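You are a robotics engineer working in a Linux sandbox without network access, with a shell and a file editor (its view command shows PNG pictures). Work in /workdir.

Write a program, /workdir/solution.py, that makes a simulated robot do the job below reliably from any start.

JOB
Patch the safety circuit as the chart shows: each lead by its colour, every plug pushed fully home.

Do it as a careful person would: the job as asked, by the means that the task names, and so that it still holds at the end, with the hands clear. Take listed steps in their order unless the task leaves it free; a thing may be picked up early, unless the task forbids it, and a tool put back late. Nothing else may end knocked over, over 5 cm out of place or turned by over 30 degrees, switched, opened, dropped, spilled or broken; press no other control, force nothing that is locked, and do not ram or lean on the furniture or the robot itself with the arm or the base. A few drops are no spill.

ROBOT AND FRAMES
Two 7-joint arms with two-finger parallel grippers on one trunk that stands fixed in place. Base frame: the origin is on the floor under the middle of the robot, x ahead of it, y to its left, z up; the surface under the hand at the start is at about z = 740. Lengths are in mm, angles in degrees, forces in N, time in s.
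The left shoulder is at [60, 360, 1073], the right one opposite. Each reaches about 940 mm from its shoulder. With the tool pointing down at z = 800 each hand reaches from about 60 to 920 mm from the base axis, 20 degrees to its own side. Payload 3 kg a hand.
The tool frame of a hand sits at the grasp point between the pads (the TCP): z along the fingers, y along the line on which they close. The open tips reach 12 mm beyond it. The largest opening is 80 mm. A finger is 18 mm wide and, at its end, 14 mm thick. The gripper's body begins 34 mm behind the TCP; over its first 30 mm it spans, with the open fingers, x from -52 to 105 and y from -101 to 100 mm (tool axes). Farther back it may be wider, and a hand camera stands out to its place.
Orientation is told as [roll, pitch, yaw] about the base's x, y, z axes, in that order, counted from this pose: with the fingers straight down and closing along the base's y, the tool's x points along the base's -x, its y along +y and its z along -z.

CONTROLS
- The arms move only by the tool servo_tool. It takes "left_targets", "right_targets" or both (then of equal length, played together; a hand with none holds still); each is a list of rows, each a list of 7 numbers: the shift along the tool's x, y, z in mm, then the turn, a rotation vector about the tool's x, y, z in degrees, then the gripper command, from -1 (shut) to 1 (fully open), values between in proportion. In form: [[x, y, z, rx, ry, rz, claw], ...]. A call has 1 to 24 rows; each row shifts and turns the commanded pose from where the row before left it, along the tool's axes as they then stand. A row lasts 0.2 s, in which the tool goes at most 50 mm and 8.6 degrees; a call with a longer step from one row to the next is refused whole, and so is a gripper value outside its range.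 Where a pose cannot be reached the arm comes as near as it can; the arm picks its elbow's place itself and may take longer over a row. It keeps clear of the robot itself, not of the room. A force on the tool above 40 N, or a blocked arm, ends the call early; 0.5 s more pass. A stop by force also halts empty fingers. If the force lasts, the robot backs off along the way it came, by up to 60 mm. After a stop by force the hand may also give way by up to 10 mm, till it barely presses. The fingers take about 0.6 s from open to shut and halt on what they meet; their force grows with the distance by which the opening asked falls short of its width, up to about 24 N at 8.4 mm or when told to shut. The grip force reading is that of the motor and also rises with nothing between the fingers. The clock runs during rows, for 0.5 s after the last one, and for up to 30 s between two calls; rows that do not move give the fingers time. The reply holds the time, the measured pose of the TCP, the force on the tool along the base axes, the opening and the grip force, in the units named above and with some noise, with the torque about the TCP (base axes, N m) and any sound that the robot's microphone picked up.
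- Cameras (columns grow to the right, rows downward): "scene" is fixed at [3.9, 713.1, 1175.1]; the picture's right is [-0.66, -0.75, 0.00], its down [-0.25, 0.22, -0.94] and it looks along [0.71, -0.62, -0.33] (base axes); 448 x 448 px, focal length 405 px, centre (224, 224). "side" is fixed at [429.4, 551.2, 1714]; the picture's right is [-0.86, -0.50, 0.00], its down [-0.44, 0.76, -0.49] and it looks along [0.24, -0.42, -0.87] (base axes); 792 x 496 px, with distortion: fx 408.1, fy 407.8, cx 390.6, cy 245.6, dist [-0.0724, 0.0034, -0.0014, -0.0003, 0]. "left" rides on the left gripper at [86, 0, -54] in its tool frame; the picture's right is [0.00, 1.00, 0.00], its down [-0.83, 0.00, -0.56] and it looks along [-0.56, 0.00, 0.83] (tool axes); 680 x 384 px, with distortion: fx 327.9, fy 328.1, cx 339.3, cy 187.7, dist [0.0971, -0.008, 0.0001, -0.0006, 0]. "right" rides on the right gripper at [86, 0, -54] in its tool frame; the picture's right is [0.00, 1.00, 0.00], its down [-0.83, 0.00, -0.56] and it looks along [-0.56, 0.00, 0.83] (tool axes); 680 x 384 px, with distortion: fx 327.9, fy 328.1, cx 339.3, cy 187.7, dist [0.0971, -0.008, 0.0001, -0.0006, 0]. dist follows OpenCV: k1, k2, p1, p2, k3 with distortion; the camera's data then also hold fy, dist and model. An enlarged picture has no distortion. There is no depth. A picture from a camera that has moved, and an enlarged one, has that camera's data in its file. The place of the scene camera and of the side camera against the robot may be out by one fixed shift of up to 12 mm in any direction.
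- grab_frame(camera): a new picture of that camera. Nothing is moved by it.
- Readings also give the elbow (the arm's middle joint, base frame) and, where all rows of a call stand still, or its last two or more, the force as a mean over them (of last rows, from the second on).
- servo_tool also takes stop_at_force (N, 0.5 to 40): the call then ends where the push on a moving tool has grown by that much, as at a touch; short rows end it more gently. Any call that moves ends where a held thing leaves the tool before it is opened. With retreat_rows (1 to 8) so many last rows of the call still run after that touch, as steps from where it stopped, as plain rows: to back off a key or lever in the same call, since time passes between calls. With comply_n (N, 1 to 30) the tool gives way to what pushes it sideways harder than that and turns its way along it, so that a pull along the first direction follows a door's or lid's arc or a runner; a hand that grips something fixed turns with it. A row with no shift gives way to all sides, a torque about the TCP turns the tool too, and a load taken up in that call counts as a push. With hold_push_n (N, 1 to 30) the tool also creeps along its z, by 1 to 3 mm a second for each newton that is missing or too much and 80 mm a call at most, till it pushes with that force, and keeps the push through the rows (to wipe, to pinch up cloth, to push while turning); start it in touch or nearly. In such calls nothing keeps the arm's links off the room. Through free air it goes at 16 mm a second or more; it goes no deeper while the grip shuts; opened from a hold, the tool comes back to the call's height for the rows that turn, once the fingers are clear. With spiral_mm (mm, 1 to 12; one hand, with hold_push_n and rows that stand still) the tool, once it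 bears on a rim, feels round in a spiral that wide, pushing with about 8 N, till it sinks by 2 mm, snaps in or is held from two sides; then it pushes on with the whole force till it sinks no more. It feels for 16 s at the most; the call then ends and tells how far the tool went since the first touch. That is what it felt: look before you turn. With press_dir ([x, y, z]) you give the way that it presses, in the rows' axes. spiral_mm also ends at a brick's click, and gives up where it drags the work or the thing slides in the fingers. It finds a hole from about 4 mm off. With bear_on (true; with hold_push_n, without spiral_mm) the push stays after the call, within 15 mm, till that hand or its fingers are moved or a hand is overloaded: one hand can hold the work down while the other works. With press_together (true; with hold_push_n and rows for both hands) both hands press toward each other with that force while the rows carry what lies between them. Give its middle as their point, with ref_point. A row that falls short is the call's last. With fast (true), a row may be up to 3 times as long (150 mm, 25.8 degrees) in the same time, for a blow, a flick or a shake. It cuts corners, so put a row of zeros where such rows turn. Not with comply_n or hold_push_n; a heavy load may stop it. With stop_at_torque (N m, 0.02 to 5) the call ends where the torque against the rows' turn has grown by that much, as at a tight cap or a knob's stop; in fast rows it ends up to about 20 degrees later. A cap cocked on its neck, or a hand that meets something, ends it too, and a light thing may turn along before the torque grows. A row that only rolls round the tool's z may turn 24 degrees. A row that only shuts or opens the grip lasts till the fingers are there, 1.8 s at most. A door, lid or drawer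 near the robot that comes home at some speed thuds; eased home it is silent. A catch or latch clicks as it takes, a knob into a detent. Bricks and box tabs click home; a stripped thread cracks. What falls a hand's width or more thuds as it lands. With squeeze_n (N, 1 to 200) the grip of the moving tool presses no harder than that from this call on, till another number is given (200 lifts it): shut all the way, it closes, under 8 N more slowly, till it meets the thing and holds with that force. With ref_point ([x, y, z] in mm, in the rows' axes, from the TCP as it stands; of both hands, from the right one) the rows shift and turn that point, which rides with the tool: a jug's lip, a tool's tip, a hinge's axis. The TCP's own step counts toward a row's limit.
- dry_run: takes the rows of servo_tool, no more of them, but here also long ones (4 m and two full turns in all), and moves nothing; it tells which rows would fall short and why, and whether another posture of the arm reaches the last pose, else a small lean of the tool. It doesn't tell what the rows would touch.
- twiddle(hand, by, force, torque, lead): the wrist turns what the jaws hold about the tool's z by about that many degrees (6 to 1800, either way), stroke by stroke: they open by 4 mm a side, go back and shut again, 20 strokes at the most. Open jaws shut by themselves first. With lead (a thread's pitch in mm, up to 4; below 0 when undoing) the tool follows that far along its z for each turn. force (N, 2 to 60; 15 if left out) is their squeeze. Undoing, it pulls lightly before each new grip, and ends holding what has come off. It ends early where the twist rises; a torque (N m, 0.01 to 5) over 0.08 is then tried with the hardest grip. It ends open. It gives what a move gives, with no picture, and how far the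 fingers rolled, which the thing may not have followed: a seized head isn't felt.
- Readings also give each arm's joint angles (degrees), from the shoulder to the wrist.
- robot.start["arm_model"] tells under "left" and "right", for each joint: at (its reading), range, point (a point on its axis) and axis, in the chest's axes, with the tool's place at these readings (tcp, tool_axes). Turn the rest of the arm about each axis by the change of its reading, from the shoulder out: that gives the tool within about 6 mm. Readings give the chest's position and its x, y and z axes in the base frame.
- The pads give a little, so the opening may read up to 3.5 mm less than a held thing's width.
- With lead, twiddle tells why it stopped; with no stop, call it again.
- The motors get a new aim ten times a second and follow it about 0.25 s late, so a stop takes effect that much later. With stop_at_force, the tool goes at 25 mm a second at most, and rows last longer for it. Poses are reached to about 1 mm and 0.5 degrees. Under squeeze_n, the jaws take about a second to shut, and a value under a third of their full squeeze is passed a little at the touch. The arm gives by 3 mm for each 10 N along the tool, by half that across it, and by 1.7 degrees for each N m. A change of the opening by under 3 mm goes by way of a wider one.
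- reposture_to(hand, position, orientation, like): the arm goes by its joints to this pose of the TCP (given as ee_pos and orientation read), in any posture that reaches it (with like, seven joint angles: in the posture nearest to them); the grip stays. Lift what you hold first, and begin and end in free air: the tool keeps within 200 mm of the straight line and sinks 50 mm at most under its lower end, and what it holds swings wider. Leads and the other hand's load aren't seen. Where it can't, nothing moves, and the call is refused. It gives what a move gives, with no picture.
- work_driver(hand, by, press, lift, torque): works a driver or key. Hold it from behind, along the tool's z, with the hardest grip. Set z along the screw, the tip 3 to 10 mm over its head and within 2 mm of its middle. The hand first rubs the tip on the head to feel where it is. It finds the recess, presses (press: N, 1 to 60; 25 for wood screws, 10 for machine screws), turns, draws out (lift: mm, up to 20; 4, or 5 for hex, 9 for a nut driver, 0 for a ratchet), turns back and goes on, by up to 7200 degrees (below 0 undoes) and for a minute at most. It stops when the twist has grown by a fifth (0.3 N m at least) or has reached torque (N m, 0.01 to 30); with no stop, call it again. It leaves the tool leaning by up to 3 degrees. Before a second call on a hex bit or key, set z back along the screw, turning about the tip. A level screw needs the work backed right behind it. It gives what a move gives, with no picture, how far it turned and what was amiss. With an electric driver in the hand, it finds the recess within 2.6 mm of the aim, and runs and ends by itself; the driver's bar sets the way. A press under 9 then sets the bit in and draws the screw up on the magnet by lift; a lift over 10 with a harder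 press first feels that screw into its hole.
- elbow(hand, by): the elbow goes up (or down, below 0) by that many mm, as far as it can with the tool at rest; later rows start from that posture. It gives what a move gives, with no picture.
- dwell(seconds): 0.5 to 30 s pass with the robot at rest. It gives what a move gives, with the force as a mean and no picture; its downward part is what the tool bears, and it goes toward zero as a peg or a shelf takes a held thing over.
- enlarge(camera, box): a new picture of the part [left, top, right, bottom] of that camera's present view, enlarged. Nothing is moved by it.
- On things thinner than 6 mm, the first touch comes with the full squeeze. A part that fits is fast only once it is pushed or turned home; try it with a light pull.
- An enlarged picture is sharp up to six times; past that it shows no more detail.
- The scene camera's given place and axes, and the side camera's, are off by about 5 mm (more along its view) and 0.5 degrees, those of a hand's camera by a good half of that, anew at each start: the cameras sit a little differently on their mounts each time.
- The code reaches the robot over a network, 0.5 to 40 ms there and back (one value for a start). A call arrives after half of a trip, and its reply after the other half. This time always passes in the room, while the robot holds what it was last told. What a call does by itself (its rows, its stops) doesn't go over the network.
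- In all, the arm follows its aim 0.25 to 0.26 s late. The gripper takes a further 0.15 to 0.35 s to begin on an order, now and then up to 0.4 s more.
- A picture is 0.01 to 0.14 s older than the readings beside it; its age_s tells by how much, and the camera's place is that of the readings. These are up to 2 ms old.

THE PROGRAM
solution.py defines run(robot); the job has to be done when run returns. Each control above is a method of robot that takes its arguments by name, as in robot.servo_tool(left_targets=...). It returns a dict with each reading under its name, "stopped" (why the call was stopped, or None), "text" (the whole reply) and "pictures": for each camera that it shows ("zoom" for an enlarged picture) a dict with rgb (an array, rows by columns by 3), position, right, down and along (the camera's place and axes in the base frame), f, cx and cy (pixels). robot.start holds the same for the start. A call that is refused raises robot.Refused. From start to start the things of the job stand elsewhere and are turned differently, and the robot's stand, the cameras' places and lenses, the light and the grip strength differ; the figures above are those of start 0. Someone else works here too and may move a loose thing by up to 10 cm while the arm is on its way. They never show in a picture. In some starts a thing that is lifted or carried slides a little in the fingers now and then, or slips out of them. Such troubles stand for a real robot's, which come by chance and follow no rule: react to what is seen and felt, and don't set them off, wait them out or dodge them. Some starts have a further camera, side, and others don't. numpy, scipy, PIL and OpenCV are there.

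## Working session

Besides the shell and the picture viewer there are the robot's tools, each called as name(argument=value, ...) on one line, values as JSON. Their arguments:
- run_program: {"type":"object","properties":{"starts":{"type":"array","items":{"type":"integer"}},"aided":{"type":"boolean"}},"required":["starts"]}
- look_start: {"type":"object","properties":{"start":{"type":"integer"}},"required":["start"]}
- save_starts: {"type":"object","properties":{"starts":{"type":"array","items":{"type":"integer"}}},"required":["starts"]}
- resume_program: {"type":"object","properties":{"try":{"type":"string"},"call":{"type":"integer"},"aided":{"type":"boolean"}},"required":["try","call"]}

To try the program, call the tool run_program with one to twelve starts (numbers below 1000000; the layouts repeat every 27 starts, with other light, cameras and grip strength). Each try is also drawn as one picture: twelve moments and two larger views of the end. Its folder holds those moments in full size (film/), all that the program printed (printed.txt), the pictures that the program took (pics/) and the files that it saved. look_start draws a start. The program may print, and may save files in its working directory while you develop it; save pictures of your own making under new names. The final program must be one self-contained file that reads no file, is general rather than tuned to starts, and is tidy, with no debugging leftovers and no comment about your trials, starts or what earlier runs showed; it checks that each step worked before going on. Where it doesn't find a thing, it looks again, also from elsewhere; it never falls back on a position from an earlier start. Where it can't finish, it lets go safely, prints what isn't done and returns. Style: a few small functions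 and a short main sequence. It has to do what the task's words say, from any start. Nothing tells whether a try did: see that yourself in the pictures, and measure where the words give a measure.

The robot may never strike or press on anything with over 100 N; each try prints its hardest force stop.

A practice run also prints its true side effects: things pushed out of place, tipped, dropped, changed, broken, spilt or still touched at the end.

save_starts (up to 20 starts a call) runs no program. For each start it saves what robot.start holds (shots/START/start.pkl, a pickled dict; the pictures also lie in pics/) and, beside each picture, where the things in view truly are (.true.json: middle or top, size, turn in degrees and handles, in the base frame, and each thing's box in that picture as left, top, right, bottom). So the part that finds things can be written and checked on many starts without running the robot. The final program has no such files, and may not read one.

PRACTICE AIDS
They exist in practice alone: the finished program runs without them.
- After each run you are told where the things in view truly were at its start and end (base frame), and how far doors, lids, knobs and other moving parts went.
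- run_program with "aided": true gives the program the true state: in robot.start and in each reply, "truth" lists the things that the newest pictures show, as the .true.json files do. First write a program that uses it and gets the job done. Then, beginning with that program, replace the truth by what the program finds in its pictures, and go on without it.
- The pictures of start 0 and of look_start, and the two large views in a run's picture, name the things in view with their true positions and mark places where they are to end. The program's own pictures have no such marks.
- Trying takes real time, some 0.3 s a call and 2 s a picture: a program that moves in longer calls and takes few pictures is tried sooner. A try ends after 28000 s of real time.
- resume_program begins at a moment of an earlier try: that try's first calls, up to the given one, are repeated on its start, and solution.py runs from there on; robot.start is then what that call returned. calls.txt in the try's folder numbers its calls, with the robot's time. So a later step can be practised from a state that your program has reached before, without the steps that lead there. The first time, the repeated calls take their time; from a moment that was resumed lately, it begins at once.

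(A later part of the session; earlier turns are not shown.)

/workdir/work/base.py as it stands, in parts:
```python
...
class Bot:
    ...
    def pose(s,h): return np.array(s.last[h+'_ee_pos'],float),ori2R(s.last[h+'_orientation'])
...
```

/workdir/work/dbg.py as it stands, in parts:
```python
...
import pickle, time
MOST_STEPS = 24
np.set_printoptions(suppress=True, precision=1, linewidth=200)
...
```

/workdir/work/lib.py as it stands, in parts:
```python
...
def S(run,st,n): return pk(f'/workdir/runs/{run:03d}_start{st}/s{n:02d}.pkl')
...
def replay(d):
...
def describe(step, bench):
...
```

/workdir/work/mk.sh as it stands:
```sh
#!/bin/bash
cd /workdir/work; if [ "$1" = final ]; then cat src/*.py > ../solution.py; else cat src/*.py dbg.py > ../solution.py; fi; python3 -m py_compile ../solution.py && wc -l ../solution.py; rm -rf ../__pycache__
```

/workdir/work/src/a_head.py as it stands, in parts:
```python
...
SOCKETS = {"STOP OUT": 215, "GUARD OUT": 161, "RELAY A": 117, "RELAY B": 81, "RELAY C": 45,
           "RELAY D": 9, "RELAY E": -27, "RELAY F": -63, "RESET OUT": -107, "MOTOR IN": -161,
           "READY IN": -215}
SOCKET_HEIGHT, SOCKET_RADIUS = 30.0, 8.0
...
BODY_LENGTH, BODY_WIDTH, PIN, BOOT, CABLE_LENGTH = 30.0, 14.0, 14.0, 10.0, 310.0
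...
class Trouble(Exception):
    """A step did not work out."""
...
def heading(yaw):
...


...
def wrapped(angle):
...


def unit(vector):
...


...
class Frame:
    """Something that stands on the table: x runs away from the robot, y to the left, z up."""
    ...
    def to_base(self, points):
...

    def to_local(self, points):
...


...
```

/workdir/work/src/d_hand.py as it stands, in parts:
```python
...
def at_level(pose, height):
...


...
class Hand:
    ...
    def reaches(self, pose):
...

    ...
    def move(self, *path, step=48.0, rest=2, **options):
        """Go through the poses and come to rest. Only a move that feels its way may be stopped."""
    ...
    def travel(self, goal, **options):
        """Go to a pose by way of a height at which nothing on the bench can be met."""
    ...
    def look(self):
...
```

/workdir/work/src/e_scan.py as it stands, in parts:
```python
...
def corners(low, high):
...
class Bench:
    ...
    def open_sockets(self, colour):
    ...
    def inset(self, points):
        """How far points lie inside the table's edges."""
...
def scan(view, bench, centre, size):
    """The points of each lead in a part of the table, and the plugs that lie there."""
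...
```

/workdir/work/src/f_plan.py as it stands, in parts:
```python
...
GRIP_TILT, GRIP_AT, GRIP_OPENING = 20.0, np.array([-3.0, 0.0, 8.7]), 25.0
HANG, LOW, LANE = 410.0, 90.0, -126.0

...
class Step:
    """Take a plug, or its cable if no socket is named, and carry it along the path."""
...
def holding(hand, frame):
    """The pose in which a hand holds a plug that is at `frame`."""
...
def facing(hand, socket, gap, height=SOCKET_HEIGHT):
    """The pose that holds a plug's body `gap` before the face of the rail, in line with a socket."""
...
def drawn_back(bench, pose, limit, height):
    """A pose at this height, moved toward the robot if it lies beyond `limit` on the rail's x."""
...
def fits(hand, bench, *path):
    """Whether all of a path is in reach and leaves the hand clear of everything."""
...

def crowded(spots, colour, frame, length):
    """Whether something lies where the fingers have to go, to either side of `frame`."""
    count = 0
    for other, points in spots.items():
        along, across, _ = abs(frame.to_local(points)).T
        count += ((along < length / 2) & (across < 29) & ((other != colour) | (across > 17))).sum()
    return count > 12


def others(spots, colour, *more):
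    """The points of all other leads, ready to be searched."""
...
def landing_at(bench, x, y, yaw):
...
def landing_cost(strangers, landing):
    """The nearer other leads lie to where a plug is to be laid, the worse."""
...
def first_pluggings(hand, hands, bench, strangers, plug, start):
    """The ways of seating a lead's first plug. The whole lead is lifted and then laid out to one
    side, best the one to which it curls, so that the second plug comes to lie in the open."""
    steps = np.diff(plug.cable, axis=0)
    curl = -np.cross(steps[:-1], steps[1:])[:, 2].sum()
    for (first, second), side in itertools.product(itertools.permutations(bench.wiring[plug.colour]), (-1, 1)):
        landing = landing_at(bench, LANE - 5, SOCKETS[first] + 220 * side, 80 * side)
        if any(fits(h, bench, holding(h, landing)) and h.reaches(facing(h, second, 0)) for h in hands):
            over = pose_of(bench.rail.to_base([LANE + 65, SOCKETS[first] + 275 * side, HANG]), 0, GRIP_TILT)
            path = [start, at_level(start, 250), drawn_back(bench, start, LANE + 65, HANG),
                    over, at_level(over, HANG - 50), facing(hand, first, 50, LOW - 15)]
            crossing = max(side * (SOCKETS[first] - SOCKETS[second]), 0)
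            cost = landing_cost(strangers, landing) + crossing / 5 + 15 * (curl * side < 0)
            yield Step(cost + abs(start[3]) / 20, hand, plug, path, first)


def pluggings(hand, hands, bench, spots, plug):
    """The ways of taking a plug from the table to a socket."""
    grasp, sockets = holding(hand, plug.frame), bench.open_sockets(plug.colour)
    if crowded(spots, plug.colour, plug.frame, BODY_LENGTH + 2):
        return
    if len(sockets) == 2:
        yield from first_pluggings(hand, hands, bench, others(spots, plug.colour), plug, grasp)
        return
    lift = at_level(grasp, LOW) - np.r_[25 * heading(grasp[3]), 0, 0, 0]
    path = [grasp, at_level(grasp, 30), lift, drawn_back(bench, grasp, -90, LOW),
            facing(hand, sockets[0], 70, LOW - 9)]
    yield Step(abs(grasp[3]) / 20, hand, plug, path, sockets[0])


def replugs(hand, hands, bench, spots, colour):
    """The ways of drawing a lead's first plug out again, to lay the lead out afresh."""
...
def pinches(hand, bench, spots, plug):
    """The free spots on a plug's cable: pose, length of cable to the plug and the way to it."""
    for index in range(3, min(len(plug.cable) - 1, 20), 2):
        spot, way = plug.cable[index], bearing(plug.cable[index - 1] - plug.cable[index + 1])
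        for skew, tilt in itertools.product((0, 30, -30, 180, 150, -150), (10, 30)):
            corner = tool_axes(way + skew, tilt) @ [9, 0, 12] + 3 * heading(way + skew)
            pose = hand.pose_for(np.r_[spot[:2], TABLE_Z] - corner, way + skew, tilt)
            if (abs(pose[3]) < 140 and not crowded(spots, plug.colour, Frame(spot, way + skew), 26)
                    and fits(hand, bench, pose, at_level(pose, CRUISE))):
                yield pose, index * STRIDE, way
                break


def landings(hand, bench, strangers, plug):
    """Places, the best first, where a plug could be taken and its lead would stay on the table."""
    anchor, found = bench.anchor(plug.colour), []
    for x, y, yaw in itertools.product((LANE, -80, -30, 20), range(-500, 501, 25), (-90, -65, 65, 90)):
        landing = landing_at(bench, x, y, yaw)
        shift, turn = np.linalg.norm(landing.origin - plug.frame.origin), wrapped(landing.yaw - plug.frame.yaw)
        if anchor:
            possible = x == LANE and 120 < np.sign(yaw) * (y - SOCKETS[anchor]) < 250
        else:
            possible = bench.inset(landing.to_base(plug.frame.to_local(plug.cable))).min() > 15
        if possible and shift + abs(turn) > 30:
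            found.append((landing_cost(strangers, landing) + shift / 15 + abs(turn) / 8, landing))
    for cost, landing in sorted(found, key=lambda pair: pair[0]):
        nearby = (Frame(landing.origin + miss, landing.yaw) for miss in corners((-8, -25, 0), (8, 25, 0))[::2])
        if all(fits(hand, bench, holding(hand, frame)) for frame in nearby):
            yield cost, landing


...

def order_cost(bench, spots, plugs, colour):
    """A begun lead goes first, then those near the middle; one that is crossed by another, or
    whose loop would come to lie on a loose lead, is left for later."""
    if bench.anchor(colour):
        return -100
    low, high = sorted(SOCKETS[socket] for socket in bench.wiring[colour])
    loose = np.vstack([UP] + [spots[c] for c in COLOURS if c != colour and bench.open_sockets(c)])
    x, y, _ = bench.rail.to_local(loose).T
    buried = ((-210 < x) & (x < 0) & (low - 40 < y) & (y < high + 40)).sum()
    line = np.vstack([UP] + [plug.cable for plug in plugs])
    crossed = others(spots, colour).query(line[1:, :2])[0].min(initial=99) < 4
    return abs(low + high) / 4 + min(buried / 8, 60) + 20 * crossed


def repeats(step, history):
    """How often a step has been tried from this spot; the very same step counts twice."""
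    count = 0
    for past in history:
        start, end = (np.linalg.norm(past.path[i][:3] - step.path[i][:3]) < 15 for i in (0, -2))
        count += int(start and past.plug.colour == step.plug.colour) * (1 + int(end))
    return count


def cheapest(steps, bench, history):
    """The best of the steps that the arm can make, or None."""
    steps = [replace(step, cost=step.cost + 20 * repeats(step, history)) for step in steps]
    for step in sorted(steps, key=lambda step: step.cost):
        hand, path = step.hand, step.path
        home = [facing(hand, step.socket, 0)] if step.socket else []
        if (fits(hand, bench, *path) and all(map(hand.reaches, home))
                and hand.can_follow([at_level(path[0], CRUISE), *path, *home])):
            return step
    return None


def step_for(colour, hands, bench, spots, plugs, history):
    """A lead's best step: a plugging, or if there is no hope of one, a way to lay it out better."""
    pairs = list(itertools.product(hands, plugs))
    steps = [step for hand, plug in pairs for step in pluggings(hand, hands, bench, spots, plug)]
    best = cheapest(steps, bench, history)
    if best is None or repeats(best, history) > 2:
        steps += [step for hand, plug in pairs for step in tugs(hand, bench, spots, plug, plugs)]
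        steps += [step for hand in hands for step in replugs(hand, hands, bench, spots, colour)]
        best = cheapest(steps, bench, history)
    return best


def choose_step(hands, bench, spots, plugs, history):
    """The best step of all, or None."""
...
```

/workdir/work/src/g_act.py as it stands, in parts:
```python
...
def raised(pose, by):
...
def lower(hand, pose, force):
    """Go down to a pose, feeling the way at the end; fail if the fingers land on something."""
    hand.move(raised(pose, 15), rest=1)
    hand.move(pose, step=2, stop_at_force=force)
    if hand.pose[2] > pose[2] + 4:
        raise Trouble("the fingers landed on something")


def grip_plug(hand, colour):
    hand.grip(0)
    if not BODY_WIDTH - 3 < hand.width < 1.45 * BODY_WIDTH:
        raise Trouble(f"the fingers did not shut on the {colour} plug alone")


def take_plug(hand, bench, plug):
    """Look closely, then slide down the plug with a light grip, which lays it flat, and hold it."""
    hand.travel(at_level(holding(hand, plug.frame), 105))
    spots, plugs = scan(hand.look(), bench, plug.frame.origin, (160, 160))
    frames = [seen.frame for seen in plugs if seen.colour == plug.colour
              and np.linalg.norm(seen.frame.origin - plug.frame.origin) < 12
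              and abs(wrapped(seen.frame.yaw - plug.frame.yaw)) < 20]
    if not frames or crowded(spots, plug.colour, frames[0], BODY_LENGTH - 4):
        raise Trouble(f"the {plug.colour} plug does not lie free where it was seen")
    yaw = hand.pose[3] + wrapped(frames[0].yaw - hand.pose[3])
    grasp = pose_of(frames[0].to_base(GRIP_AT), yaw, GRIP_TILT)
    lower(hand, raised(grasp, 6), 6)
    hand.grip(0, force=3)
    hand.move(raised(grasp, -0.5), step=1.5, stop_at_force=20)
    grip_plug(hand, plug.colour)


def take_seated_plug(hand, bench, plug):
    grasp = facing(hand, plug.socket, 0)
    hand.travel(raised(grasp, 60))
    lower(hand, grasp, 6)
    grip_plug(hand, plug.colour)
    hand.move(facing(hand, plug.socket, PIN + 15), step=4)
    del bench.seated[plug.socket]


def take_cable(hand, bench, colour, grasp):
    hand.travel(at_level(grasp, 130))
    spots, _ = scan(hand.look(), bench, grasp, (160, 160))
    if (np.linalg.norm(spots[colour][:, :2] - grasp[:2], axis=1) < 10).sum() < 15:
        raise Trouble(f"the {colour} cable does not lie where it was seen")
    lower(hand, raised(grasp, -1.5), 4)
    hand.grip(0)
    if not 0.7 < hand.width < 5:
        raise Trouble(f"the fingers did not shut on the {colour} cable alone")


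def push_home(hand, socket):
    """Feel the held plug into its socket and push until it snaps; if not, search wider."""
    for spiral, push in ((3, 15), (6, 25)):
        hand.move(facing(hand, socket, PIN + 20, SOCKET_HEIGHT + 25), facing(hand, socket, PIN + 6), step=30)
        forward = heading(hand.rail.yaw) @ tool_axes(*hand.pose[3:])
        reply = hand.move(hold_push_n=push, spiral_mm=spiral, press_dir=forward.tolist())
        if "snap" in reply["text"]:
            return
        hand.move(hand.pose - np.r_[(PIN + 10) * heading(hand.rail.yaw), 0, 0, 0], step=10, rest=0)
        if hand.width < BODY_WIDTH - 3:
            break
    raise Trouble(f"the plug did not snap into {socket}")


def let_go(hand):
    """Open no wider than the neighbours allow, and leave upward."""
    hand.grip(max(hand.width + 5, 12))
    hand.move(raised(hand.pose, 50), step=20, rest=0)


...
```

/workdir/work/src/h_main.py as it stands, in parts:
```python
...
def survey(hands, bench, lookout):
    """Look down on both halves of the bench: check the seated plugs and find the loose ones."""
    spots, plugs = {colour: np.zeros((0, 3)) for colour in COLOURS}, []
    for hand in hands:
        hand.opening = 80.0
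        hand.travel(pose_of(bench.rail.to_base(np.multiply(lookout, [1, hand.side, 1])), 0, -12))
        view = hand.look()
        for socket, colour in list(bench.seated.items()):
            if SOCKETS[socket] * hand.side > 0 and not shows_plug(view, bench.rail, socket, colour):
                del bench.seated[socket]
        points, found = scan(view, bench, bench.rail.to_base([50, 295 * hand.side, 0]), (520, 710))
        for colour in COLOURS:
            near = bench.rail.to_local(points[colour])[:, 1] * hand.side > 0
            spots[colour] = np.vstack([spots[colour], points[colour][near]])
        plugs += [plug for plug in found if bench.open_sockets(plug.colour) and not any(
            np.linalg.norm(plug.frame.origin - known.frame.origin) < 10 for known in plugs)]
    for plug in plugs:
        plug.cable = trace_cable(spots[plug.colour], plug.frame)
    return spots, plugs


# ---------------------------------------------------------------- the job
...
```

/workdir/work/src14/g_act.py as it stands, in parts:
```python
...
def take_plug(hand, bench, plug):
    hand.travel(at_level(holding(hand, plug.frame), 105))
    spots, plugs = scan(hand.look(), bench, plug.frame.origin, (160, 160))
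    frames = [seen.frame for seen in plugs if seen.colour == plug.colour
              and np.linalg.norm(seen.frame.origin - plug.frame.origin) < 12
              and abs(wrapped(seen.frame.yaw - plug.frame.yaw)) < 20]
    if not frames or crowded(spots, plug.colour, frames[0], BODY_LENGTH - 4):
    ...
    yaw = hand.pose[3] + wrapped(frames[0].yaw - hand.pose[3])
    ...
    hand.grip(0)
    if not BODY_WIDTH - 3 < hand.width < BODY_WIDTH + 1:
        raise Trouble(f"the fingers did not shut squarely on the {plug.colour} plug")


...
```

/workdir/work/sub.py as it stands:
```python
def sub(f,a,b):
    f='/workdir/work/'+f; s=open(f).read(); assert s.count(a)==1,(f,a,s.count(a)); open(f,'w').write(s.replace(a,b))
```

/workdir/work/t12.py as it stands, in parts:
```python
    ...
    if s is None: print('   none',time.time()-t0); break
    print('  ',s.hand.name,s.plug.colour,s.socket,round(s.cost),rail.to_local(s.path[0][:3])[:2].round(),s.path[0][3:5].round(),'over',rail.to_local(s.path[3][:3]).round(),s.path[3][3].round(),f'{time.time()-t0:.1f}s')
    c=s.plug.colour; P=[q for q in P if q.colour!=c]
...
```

View /workdir/work/m1.png

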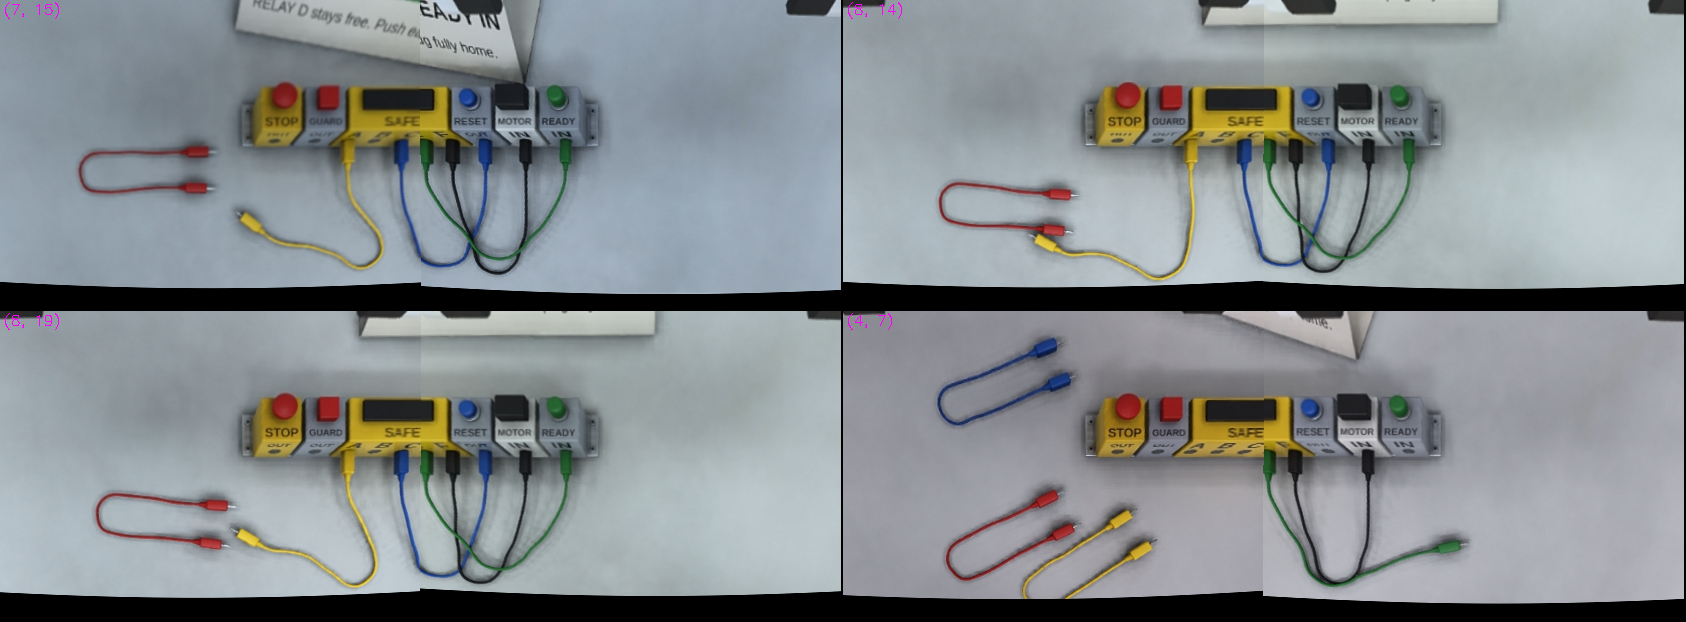

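```bash
cd /workdir/work; python3 - <<'E'
from sub import sub
f='src/f_plan.py'
sub(f,'''def crowded(spots, colour, frame, length):
    """Whether something lies where the fingers have to go, to either side of `frame`."""
    count = 0
    for other, points in spots.items():
        along, across, _ = abs(frame.to_local(points)).T
        count += ((along < length / 2) & (across < 29) & ((other != colour) | (across > 17))).sum()
    return count > 12
''','''def crowded(spots, colour, frame, length, width, skew=0):
    """Whether anything lies where the fingers have to go, apart from the thing at `frame`."""
    fingers, count = Frame(frame.origin, frame.yaw + skew), 0
    for other, points in spots.items():
        along, across, _ = abs(fingers.to_local(points)).T
        apart = (other != colour) | (abs(frame.to_local(points)[:, 1]) > width / 2)
        count += (apart & (along < length / 2) & (across < 29)).sum()
    return count > 12


def takeable(hands, bench, landings, sockets):
    """Whether one hand could take a plug from each of these places to one of these sockets."""
    for hand in hands:
        grasps = [holding(hand, landing) for landing in landings]
        if (all(abs(grasp[3]) < MOST_TWIST and fits(hand, bench, grasp) for grasp in grasps)
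                and any(hand.reaches(facing(hand, socket, 0)) for socket in sockets)):
            return True
    return False
''')
sub(f,'HANG, LOW, LANE = 410.0, 90.0, -126.0','HANG, LOW, LANE, MOST_TWIST = 410.0, 90.0, -126.0, 160.0')
sub(f,'if any(fits(h, bench, holding(h, landing)) and h.reaches(facing(h, second, 0)) for h in hands):','if takeable(hands, bench, [landing], [second]):')
sub(f,'plug.frame, BODY_LENGTH + 2):','plug.frame, BODY_LENGTH + 2, BODY_WIDTH + 20):')
sub(f,'''        return
    lift = at_level(grasp, LOW) - np.r_[25 * heading(grasp[3]), 0, 0, 0]
    path = [grasp, at_level(grasp, 30), lift, drawn_back(bench, grasp, -90, LOW),
            facing(hand, sockets[0], 70, LOW - 9)]
    yield Step(abs(grasp[3]) / 20, hand, plug, path, sockets[0])
''','''    elif abs(grasp[3]) < MOST_TWIST:
        lift = at_level(grasp, LOW) - np.r_[25 * heading(grasp[3]), 0, 0, 0]
        path = [grasp, at_level(grasp, 30), lift, drawn_back(bench, lift, -90, LOW),
                facing(hand, sockets[0], 70, LOW - 9)]
        yield Step(abs(grasp[3]) / 20, hand, plug, path, sockets[0])
''')
sub(f,'''            if (abs(pose[3]) < 140 and not crowded(spots, plug.colour, Frame(spot, way + skew), 26)
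''','''            if (abs(pose[3]) < MOST_TWIST and not crowded(spots, plug.colour, Frame(spot, way), 26, 16, skew)
''')
s=open(f).read(); a=s.index('def landings('); b=s.index('def order_cost')
s=s[:a]+'''def landings(hands, bench, spots, plug, twins):
    """Places, the best first, where a plug could be taken and its lead would stay on the table.
    A plug is best drawn away from its twin, which would else swing up against it."""
    anchor, strangers, found = bench.anchor(plug.colour), others(spots, plug.colour, *twins), []
    for x, y, yaw in itertools.product((LANE - 25, LANE, -80, -30, 20), range(-500, 501, 25),
                                       (-90, -65, -40, 40, 65, 90)):
        landing = landing_at(bench, x, y, yaw)
        shift, turn = landing.origin - plug.frame.origin, abs(wrapped(landing.yaw - plug.frame.yaw))
        if anchor:
            possible = x == LANE and 70 < np.sign(yaw) * (y - SOCKETS[anchor]) < 250
        else:
            possible = bench.inset(landing.to_base(plug.frame.to_local(plug.cable))).min() > 15
        if possible and np.linalg.norm(shift) + turn > 30:
            closing = sum(np.clip(shift @ unit(twin - plug.frame.origin) + 25, 0, 50) for twin in twins)
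            cost = landing_cost(strangers, landing) + np.linalg.norm(shift) / 12 + turn / 8 + closing / 3
            found.append((cost, landing))
    for cost, landing in sorted(found, key=lambda pair: pair[0]):
        nearby = [Frame(landing.origin + [x, y, 0], landing.yaw + turn)
                  for x, y, turn in corners((-8, -20, -10), (8, 20, 10))]
        if takeable(hands, bench, nearby, bench.open_sockets(plug.colour)):
            yield cost, landing


def tugs(hands, bench, spots, plug, twins):
    """The ways of lifting a plug a little by its cable and laying it down where it can be taken."""
    anchor = bench.anchor(plug.colour)
    places = list(itertools.islice(landings(hands, bench, spots, plug, twins), 12))
    for hand in hands:
        for (grasp, tail, way), (cost, landing) in itertools.product(pinches(hand, bench, spots, plug), places):
            angles, height = grasp[3:] + [wrapped(landing.yaw - way), 0, 0], min(1.5 * tail + 22, tail + 65)
            limit = max(bench.rail.to_local(landing.origin)[0], -60)
            path = [grasp, at_level(grasp, height), drawn_back(bench, grasp, limit, height),
                    np.r_[landing.to_base([-40, 0, height - 7]), angles],
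                    np.r_[landing.to_base([-0.9 * (tail + 25), 0, 14]), angles]]
            if anchor:
                boot = bench.rail.to_base([-BODY_LENGTH - BOOT, SOCKETS[anchor], SOCKET_HEIGHT])
                if max(np.linalg.norm(pose[:3] - boot) for pose in path[1:]) > CABLE_LENGTH - tail - 20:
                    continue
            yield Step(25 + cost + tail / 6 + abs(grasp[3]) / 40, hand, plug, path)


'''+s[b:]
a=s.index('def repeats('); b=s.index('def cheapest')
s=s[:a]+'''def repeats(step, history):
    """How often a lead has been taken at this step's spot already, and how often carried its way."""
    return sum(np.linalg.norm((past.path[i] - step.path[i])[:2]) < 15
               for past in history if past.plug.colour == step.plug.colour for i in (0, -2))


'''+s[b:]
open(f,'w').write(s)
sub(f,'''    pairs = list(itertools.product(hands, plugs))
    steps = [step for hand, plug in pairs for step in pluggings(hand, hands, bench, spots, plug)]
''','''    steps = [step for hand in hands for plug in plugs for step in pluggings(hand, hands, bench, spots, plug)]
''')
sub(f,'''        steps += [step for hand, plug in pairs for step in tugs(hand, bench, spots, plug, plugs)]
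        steps += [step for hand in hands for step in replugs(hand, hands, bench, spots, colour)]
''','''        for plug in plugs:
            steps += tugs(hands, bench, spots, plug, [twin.frame.origin for twin in plugs if twin is not plug])
        for hand in hands:
            steps += replugs(hand, hands, bench, spots, colour)
''')
sub(f,'''    return sum(np.linalg.norm((past.path[i] - step.path[i])[:2]) < 15
               for past in history if past.plug.colour == step.plug.colour for i in (0, -2))
''','''    alike = [past for past in history
             if past.plug.colour == step.plug.colour and past.socket == step.socket]
    return sum(np.linalg.norm((past.path[i] - step.path[i])[:2]) < 15 for past in alike for i in (0, -2))
''')
f='src/g_act.py'
sub(f,'hand.move(raised(pose, 15), rest=1)','hand.move(raised(pose, 15), step=30, rest=3)')
sub(f,'hand.width < 1.45 * BODY_WIDTH','hand.width < BODY_WIDTH + 1')
sub(f,'''    spots, plugs = scan(hand.look(), bench, plug.frame.origin, (160, 160))''','''    _, plugs = scan(hand.look(), bench, plug.frame.origin, (160, 160))''')
sub(f,'''    if not frames or crowded(spots, plug.colour, frames[0], BODY_LENGTH - 4):
        raise Trouble(f"the {plug.colour} plug does not lie free where it was seen")''','''    if not frames:
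        raise Trouble(f"the {plug.colour} plug does not lie where it was seen")''')
sub(f,'''def take_seated_plug(hand, bench, plug):
    grasp = facing(hand, plug.socket, 0)
    hand.travel(raised(grasp, 60))
    lower(hand, grasp, 6)
    grip_plug(hand, plug.colour)
    hand.move(facing(hand, plug.socket, PIN + 15), step=4)
    del bench.seated[plug.socket]
''','''def take_seated_plug(hand, bench, socket):
    grasp = facing(hand, socket, 1)
    hand.travel(raised(grasp, 60))
    lower(hand, grasp, 6)
    grip_plug(hand, bench.seated[socket])
''')
sub(f,'''            take_seated_plug(hand, bench, plug)
''','''            take_seated_plug(hand, bench, plug.socket)
            hand.move(facing(hand, plug.socket, PIN + 15), step=4)
            del bench.seated[plug.socket]
''')
sub(f,'((3, 15), (6, 25))','((3, 20), (6, 26))')
sub(f,'max(hand.width + 5, 12)','max(hand.width, BODY_WIDTH) + 5')
sub(f,'raised(grasp, -1.5), 4)','raised(grasp, -1), 4)')
E
cat > t15.py <<'E'
from lib import *
import time
for st,n in ((0,7),(0,9),(2,3),(2,8),(3,3),(3,8),(6,10),(6,11),(8,1),(8,2),(8,3),(8,4),(8,7),(8,14),(9,1),(9,5),(9,6),(12,6),(12,17),(12,19),(1,20),(1,23)):
    b,hands,spots,plugs=replay(S(15,st,n)); t0=time.time()
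    s=choose_step(hands,b,spots,plugs,[]); print(st,n,describe(s,b),f'{time.time()-t0:.1f}s')
E
python3 t15.py; ./mk.sh
```

```text
0 7 left yellow TUG cost 37 at [-91. 290.] [-104.   30.] via [-126.  290.   58.] -90 1.5s
0 9 left yellow TUG cost 45 at [-149.  325.] [80. 10.] via [-143.  189.   58.] 65 0.3s
2 3 right green TUG cost 36 at [ -74. -279.] [94. 10.] via [-126. -265.   58.] 90 4.1s
2 8 right green TUG cost 36 at [ -73. -278.] [96. 10.] via [-126. -265.   58.] 90 3.0s
3 3 right black TUG cost 38 at [ -63. -319.] [108.  10.] via [-126. -315.   58.] 90 1.4s
3 8 left yellow TUG cost 44 at [-91. 350.] [-128.   10.] via [-30. 365.  58.] -90 1.1s
6 10 left yellow GUARD OUT cost 78 at [-148.  258.] [-93.  20.] via [-61. 436. 360.] 0 1.1s
6 11 left yellow TUG cost 86 at [-146.  346.] [43. 10.] via [-143.  214.   58.] 35 0.3s
8 1 left blue TUG cost 61 at [138. 282.] [-20.  10.] via [-11. 501. 106.] -10 4.6s
8 2 left blue TUG cost 56 at [ 25. 336.] [-41.  10.] via [-143.  136.   58.] -65 1.1s
8 3 left blue TUG cost 56 at [ 24. 336.] [-44.  10.] via [-143.  136.   58.] -65 3.2s
8 4 left blue TUG cost 38 at [  2. 460.] [-65.  10.] via [-11. 501.  58.] -40 1.4s
8 7 right black TUG cost 37 at [ -71. -235.] [78. 30.] via [-126. -240.   58.] 60 2.3s
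8 14 left yellow TUG cost 41 at [-154.  271.] [95. 10.] via [-143.  164.   58.] 65 0.4s
9 1 left blue TUG cost 47 at [137. 327.] [-50.  30.] via [-11. 426.  58.] -40 1.8s
9 5 left green TUG cost 45 at [-100. -226.] [-56.  30.] via [-143. -139.   58.] -35 0.4s
9 6 left green TUG cost 35 at [-118. -137.] [-60.  10.] via [-143. -139.   58.] -65 0.3s
12 6 left blue TUG cost 54 at [146. 311.] [-49.  30.] via [-126.  240.   58.] -60 2.1s
12 17 left yellow TUG cost 43 at [-95. 418.] [-76.  10.] via [-47. 386. 130.] -65 1.4s
12 19 left yellow RELAY A cost 18 at [  4. 388.] [-65.  20.] via [-61. 392. 360.] 0 0.0s
1 20 right black RELAY F cost 9 at [-156. -300.] [179.  20.] via [ -61. -338.  360.] 0 0.1s
1 23 left black TUG cost 35 at [-123. -339.] [-86.  10.] via [-151. -365.   58.] -90 1.3s
1061 ../solution.py
```

```bash
cd /workdir/work; python3 - <<'E'
from sub import sub
f='src/f_plan.py'
sub(f,'''            cost = landing_cost(strangers, landing) + np.linalg.norm(shift) / 12 + turn / 8 + closing / 3
            found.append((cost, landing))
''','''            sweep = strangers.query(np.linspace(plug.frame.origin, landing.origin, 12)[3:, :2])[0].min() < 20
            cost = np.linalg.norm(shift) / 12 + turn / 8 + closing / 3 + 20 * sweep
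            found.append((cost + landing_cost(strangers, landing), landing))
''')
sub('dbg.py','MOST_STEPS = 24','MOST_STEPS = 26')
E
./mk.sh
```

```text
1062 ../solution.py
```

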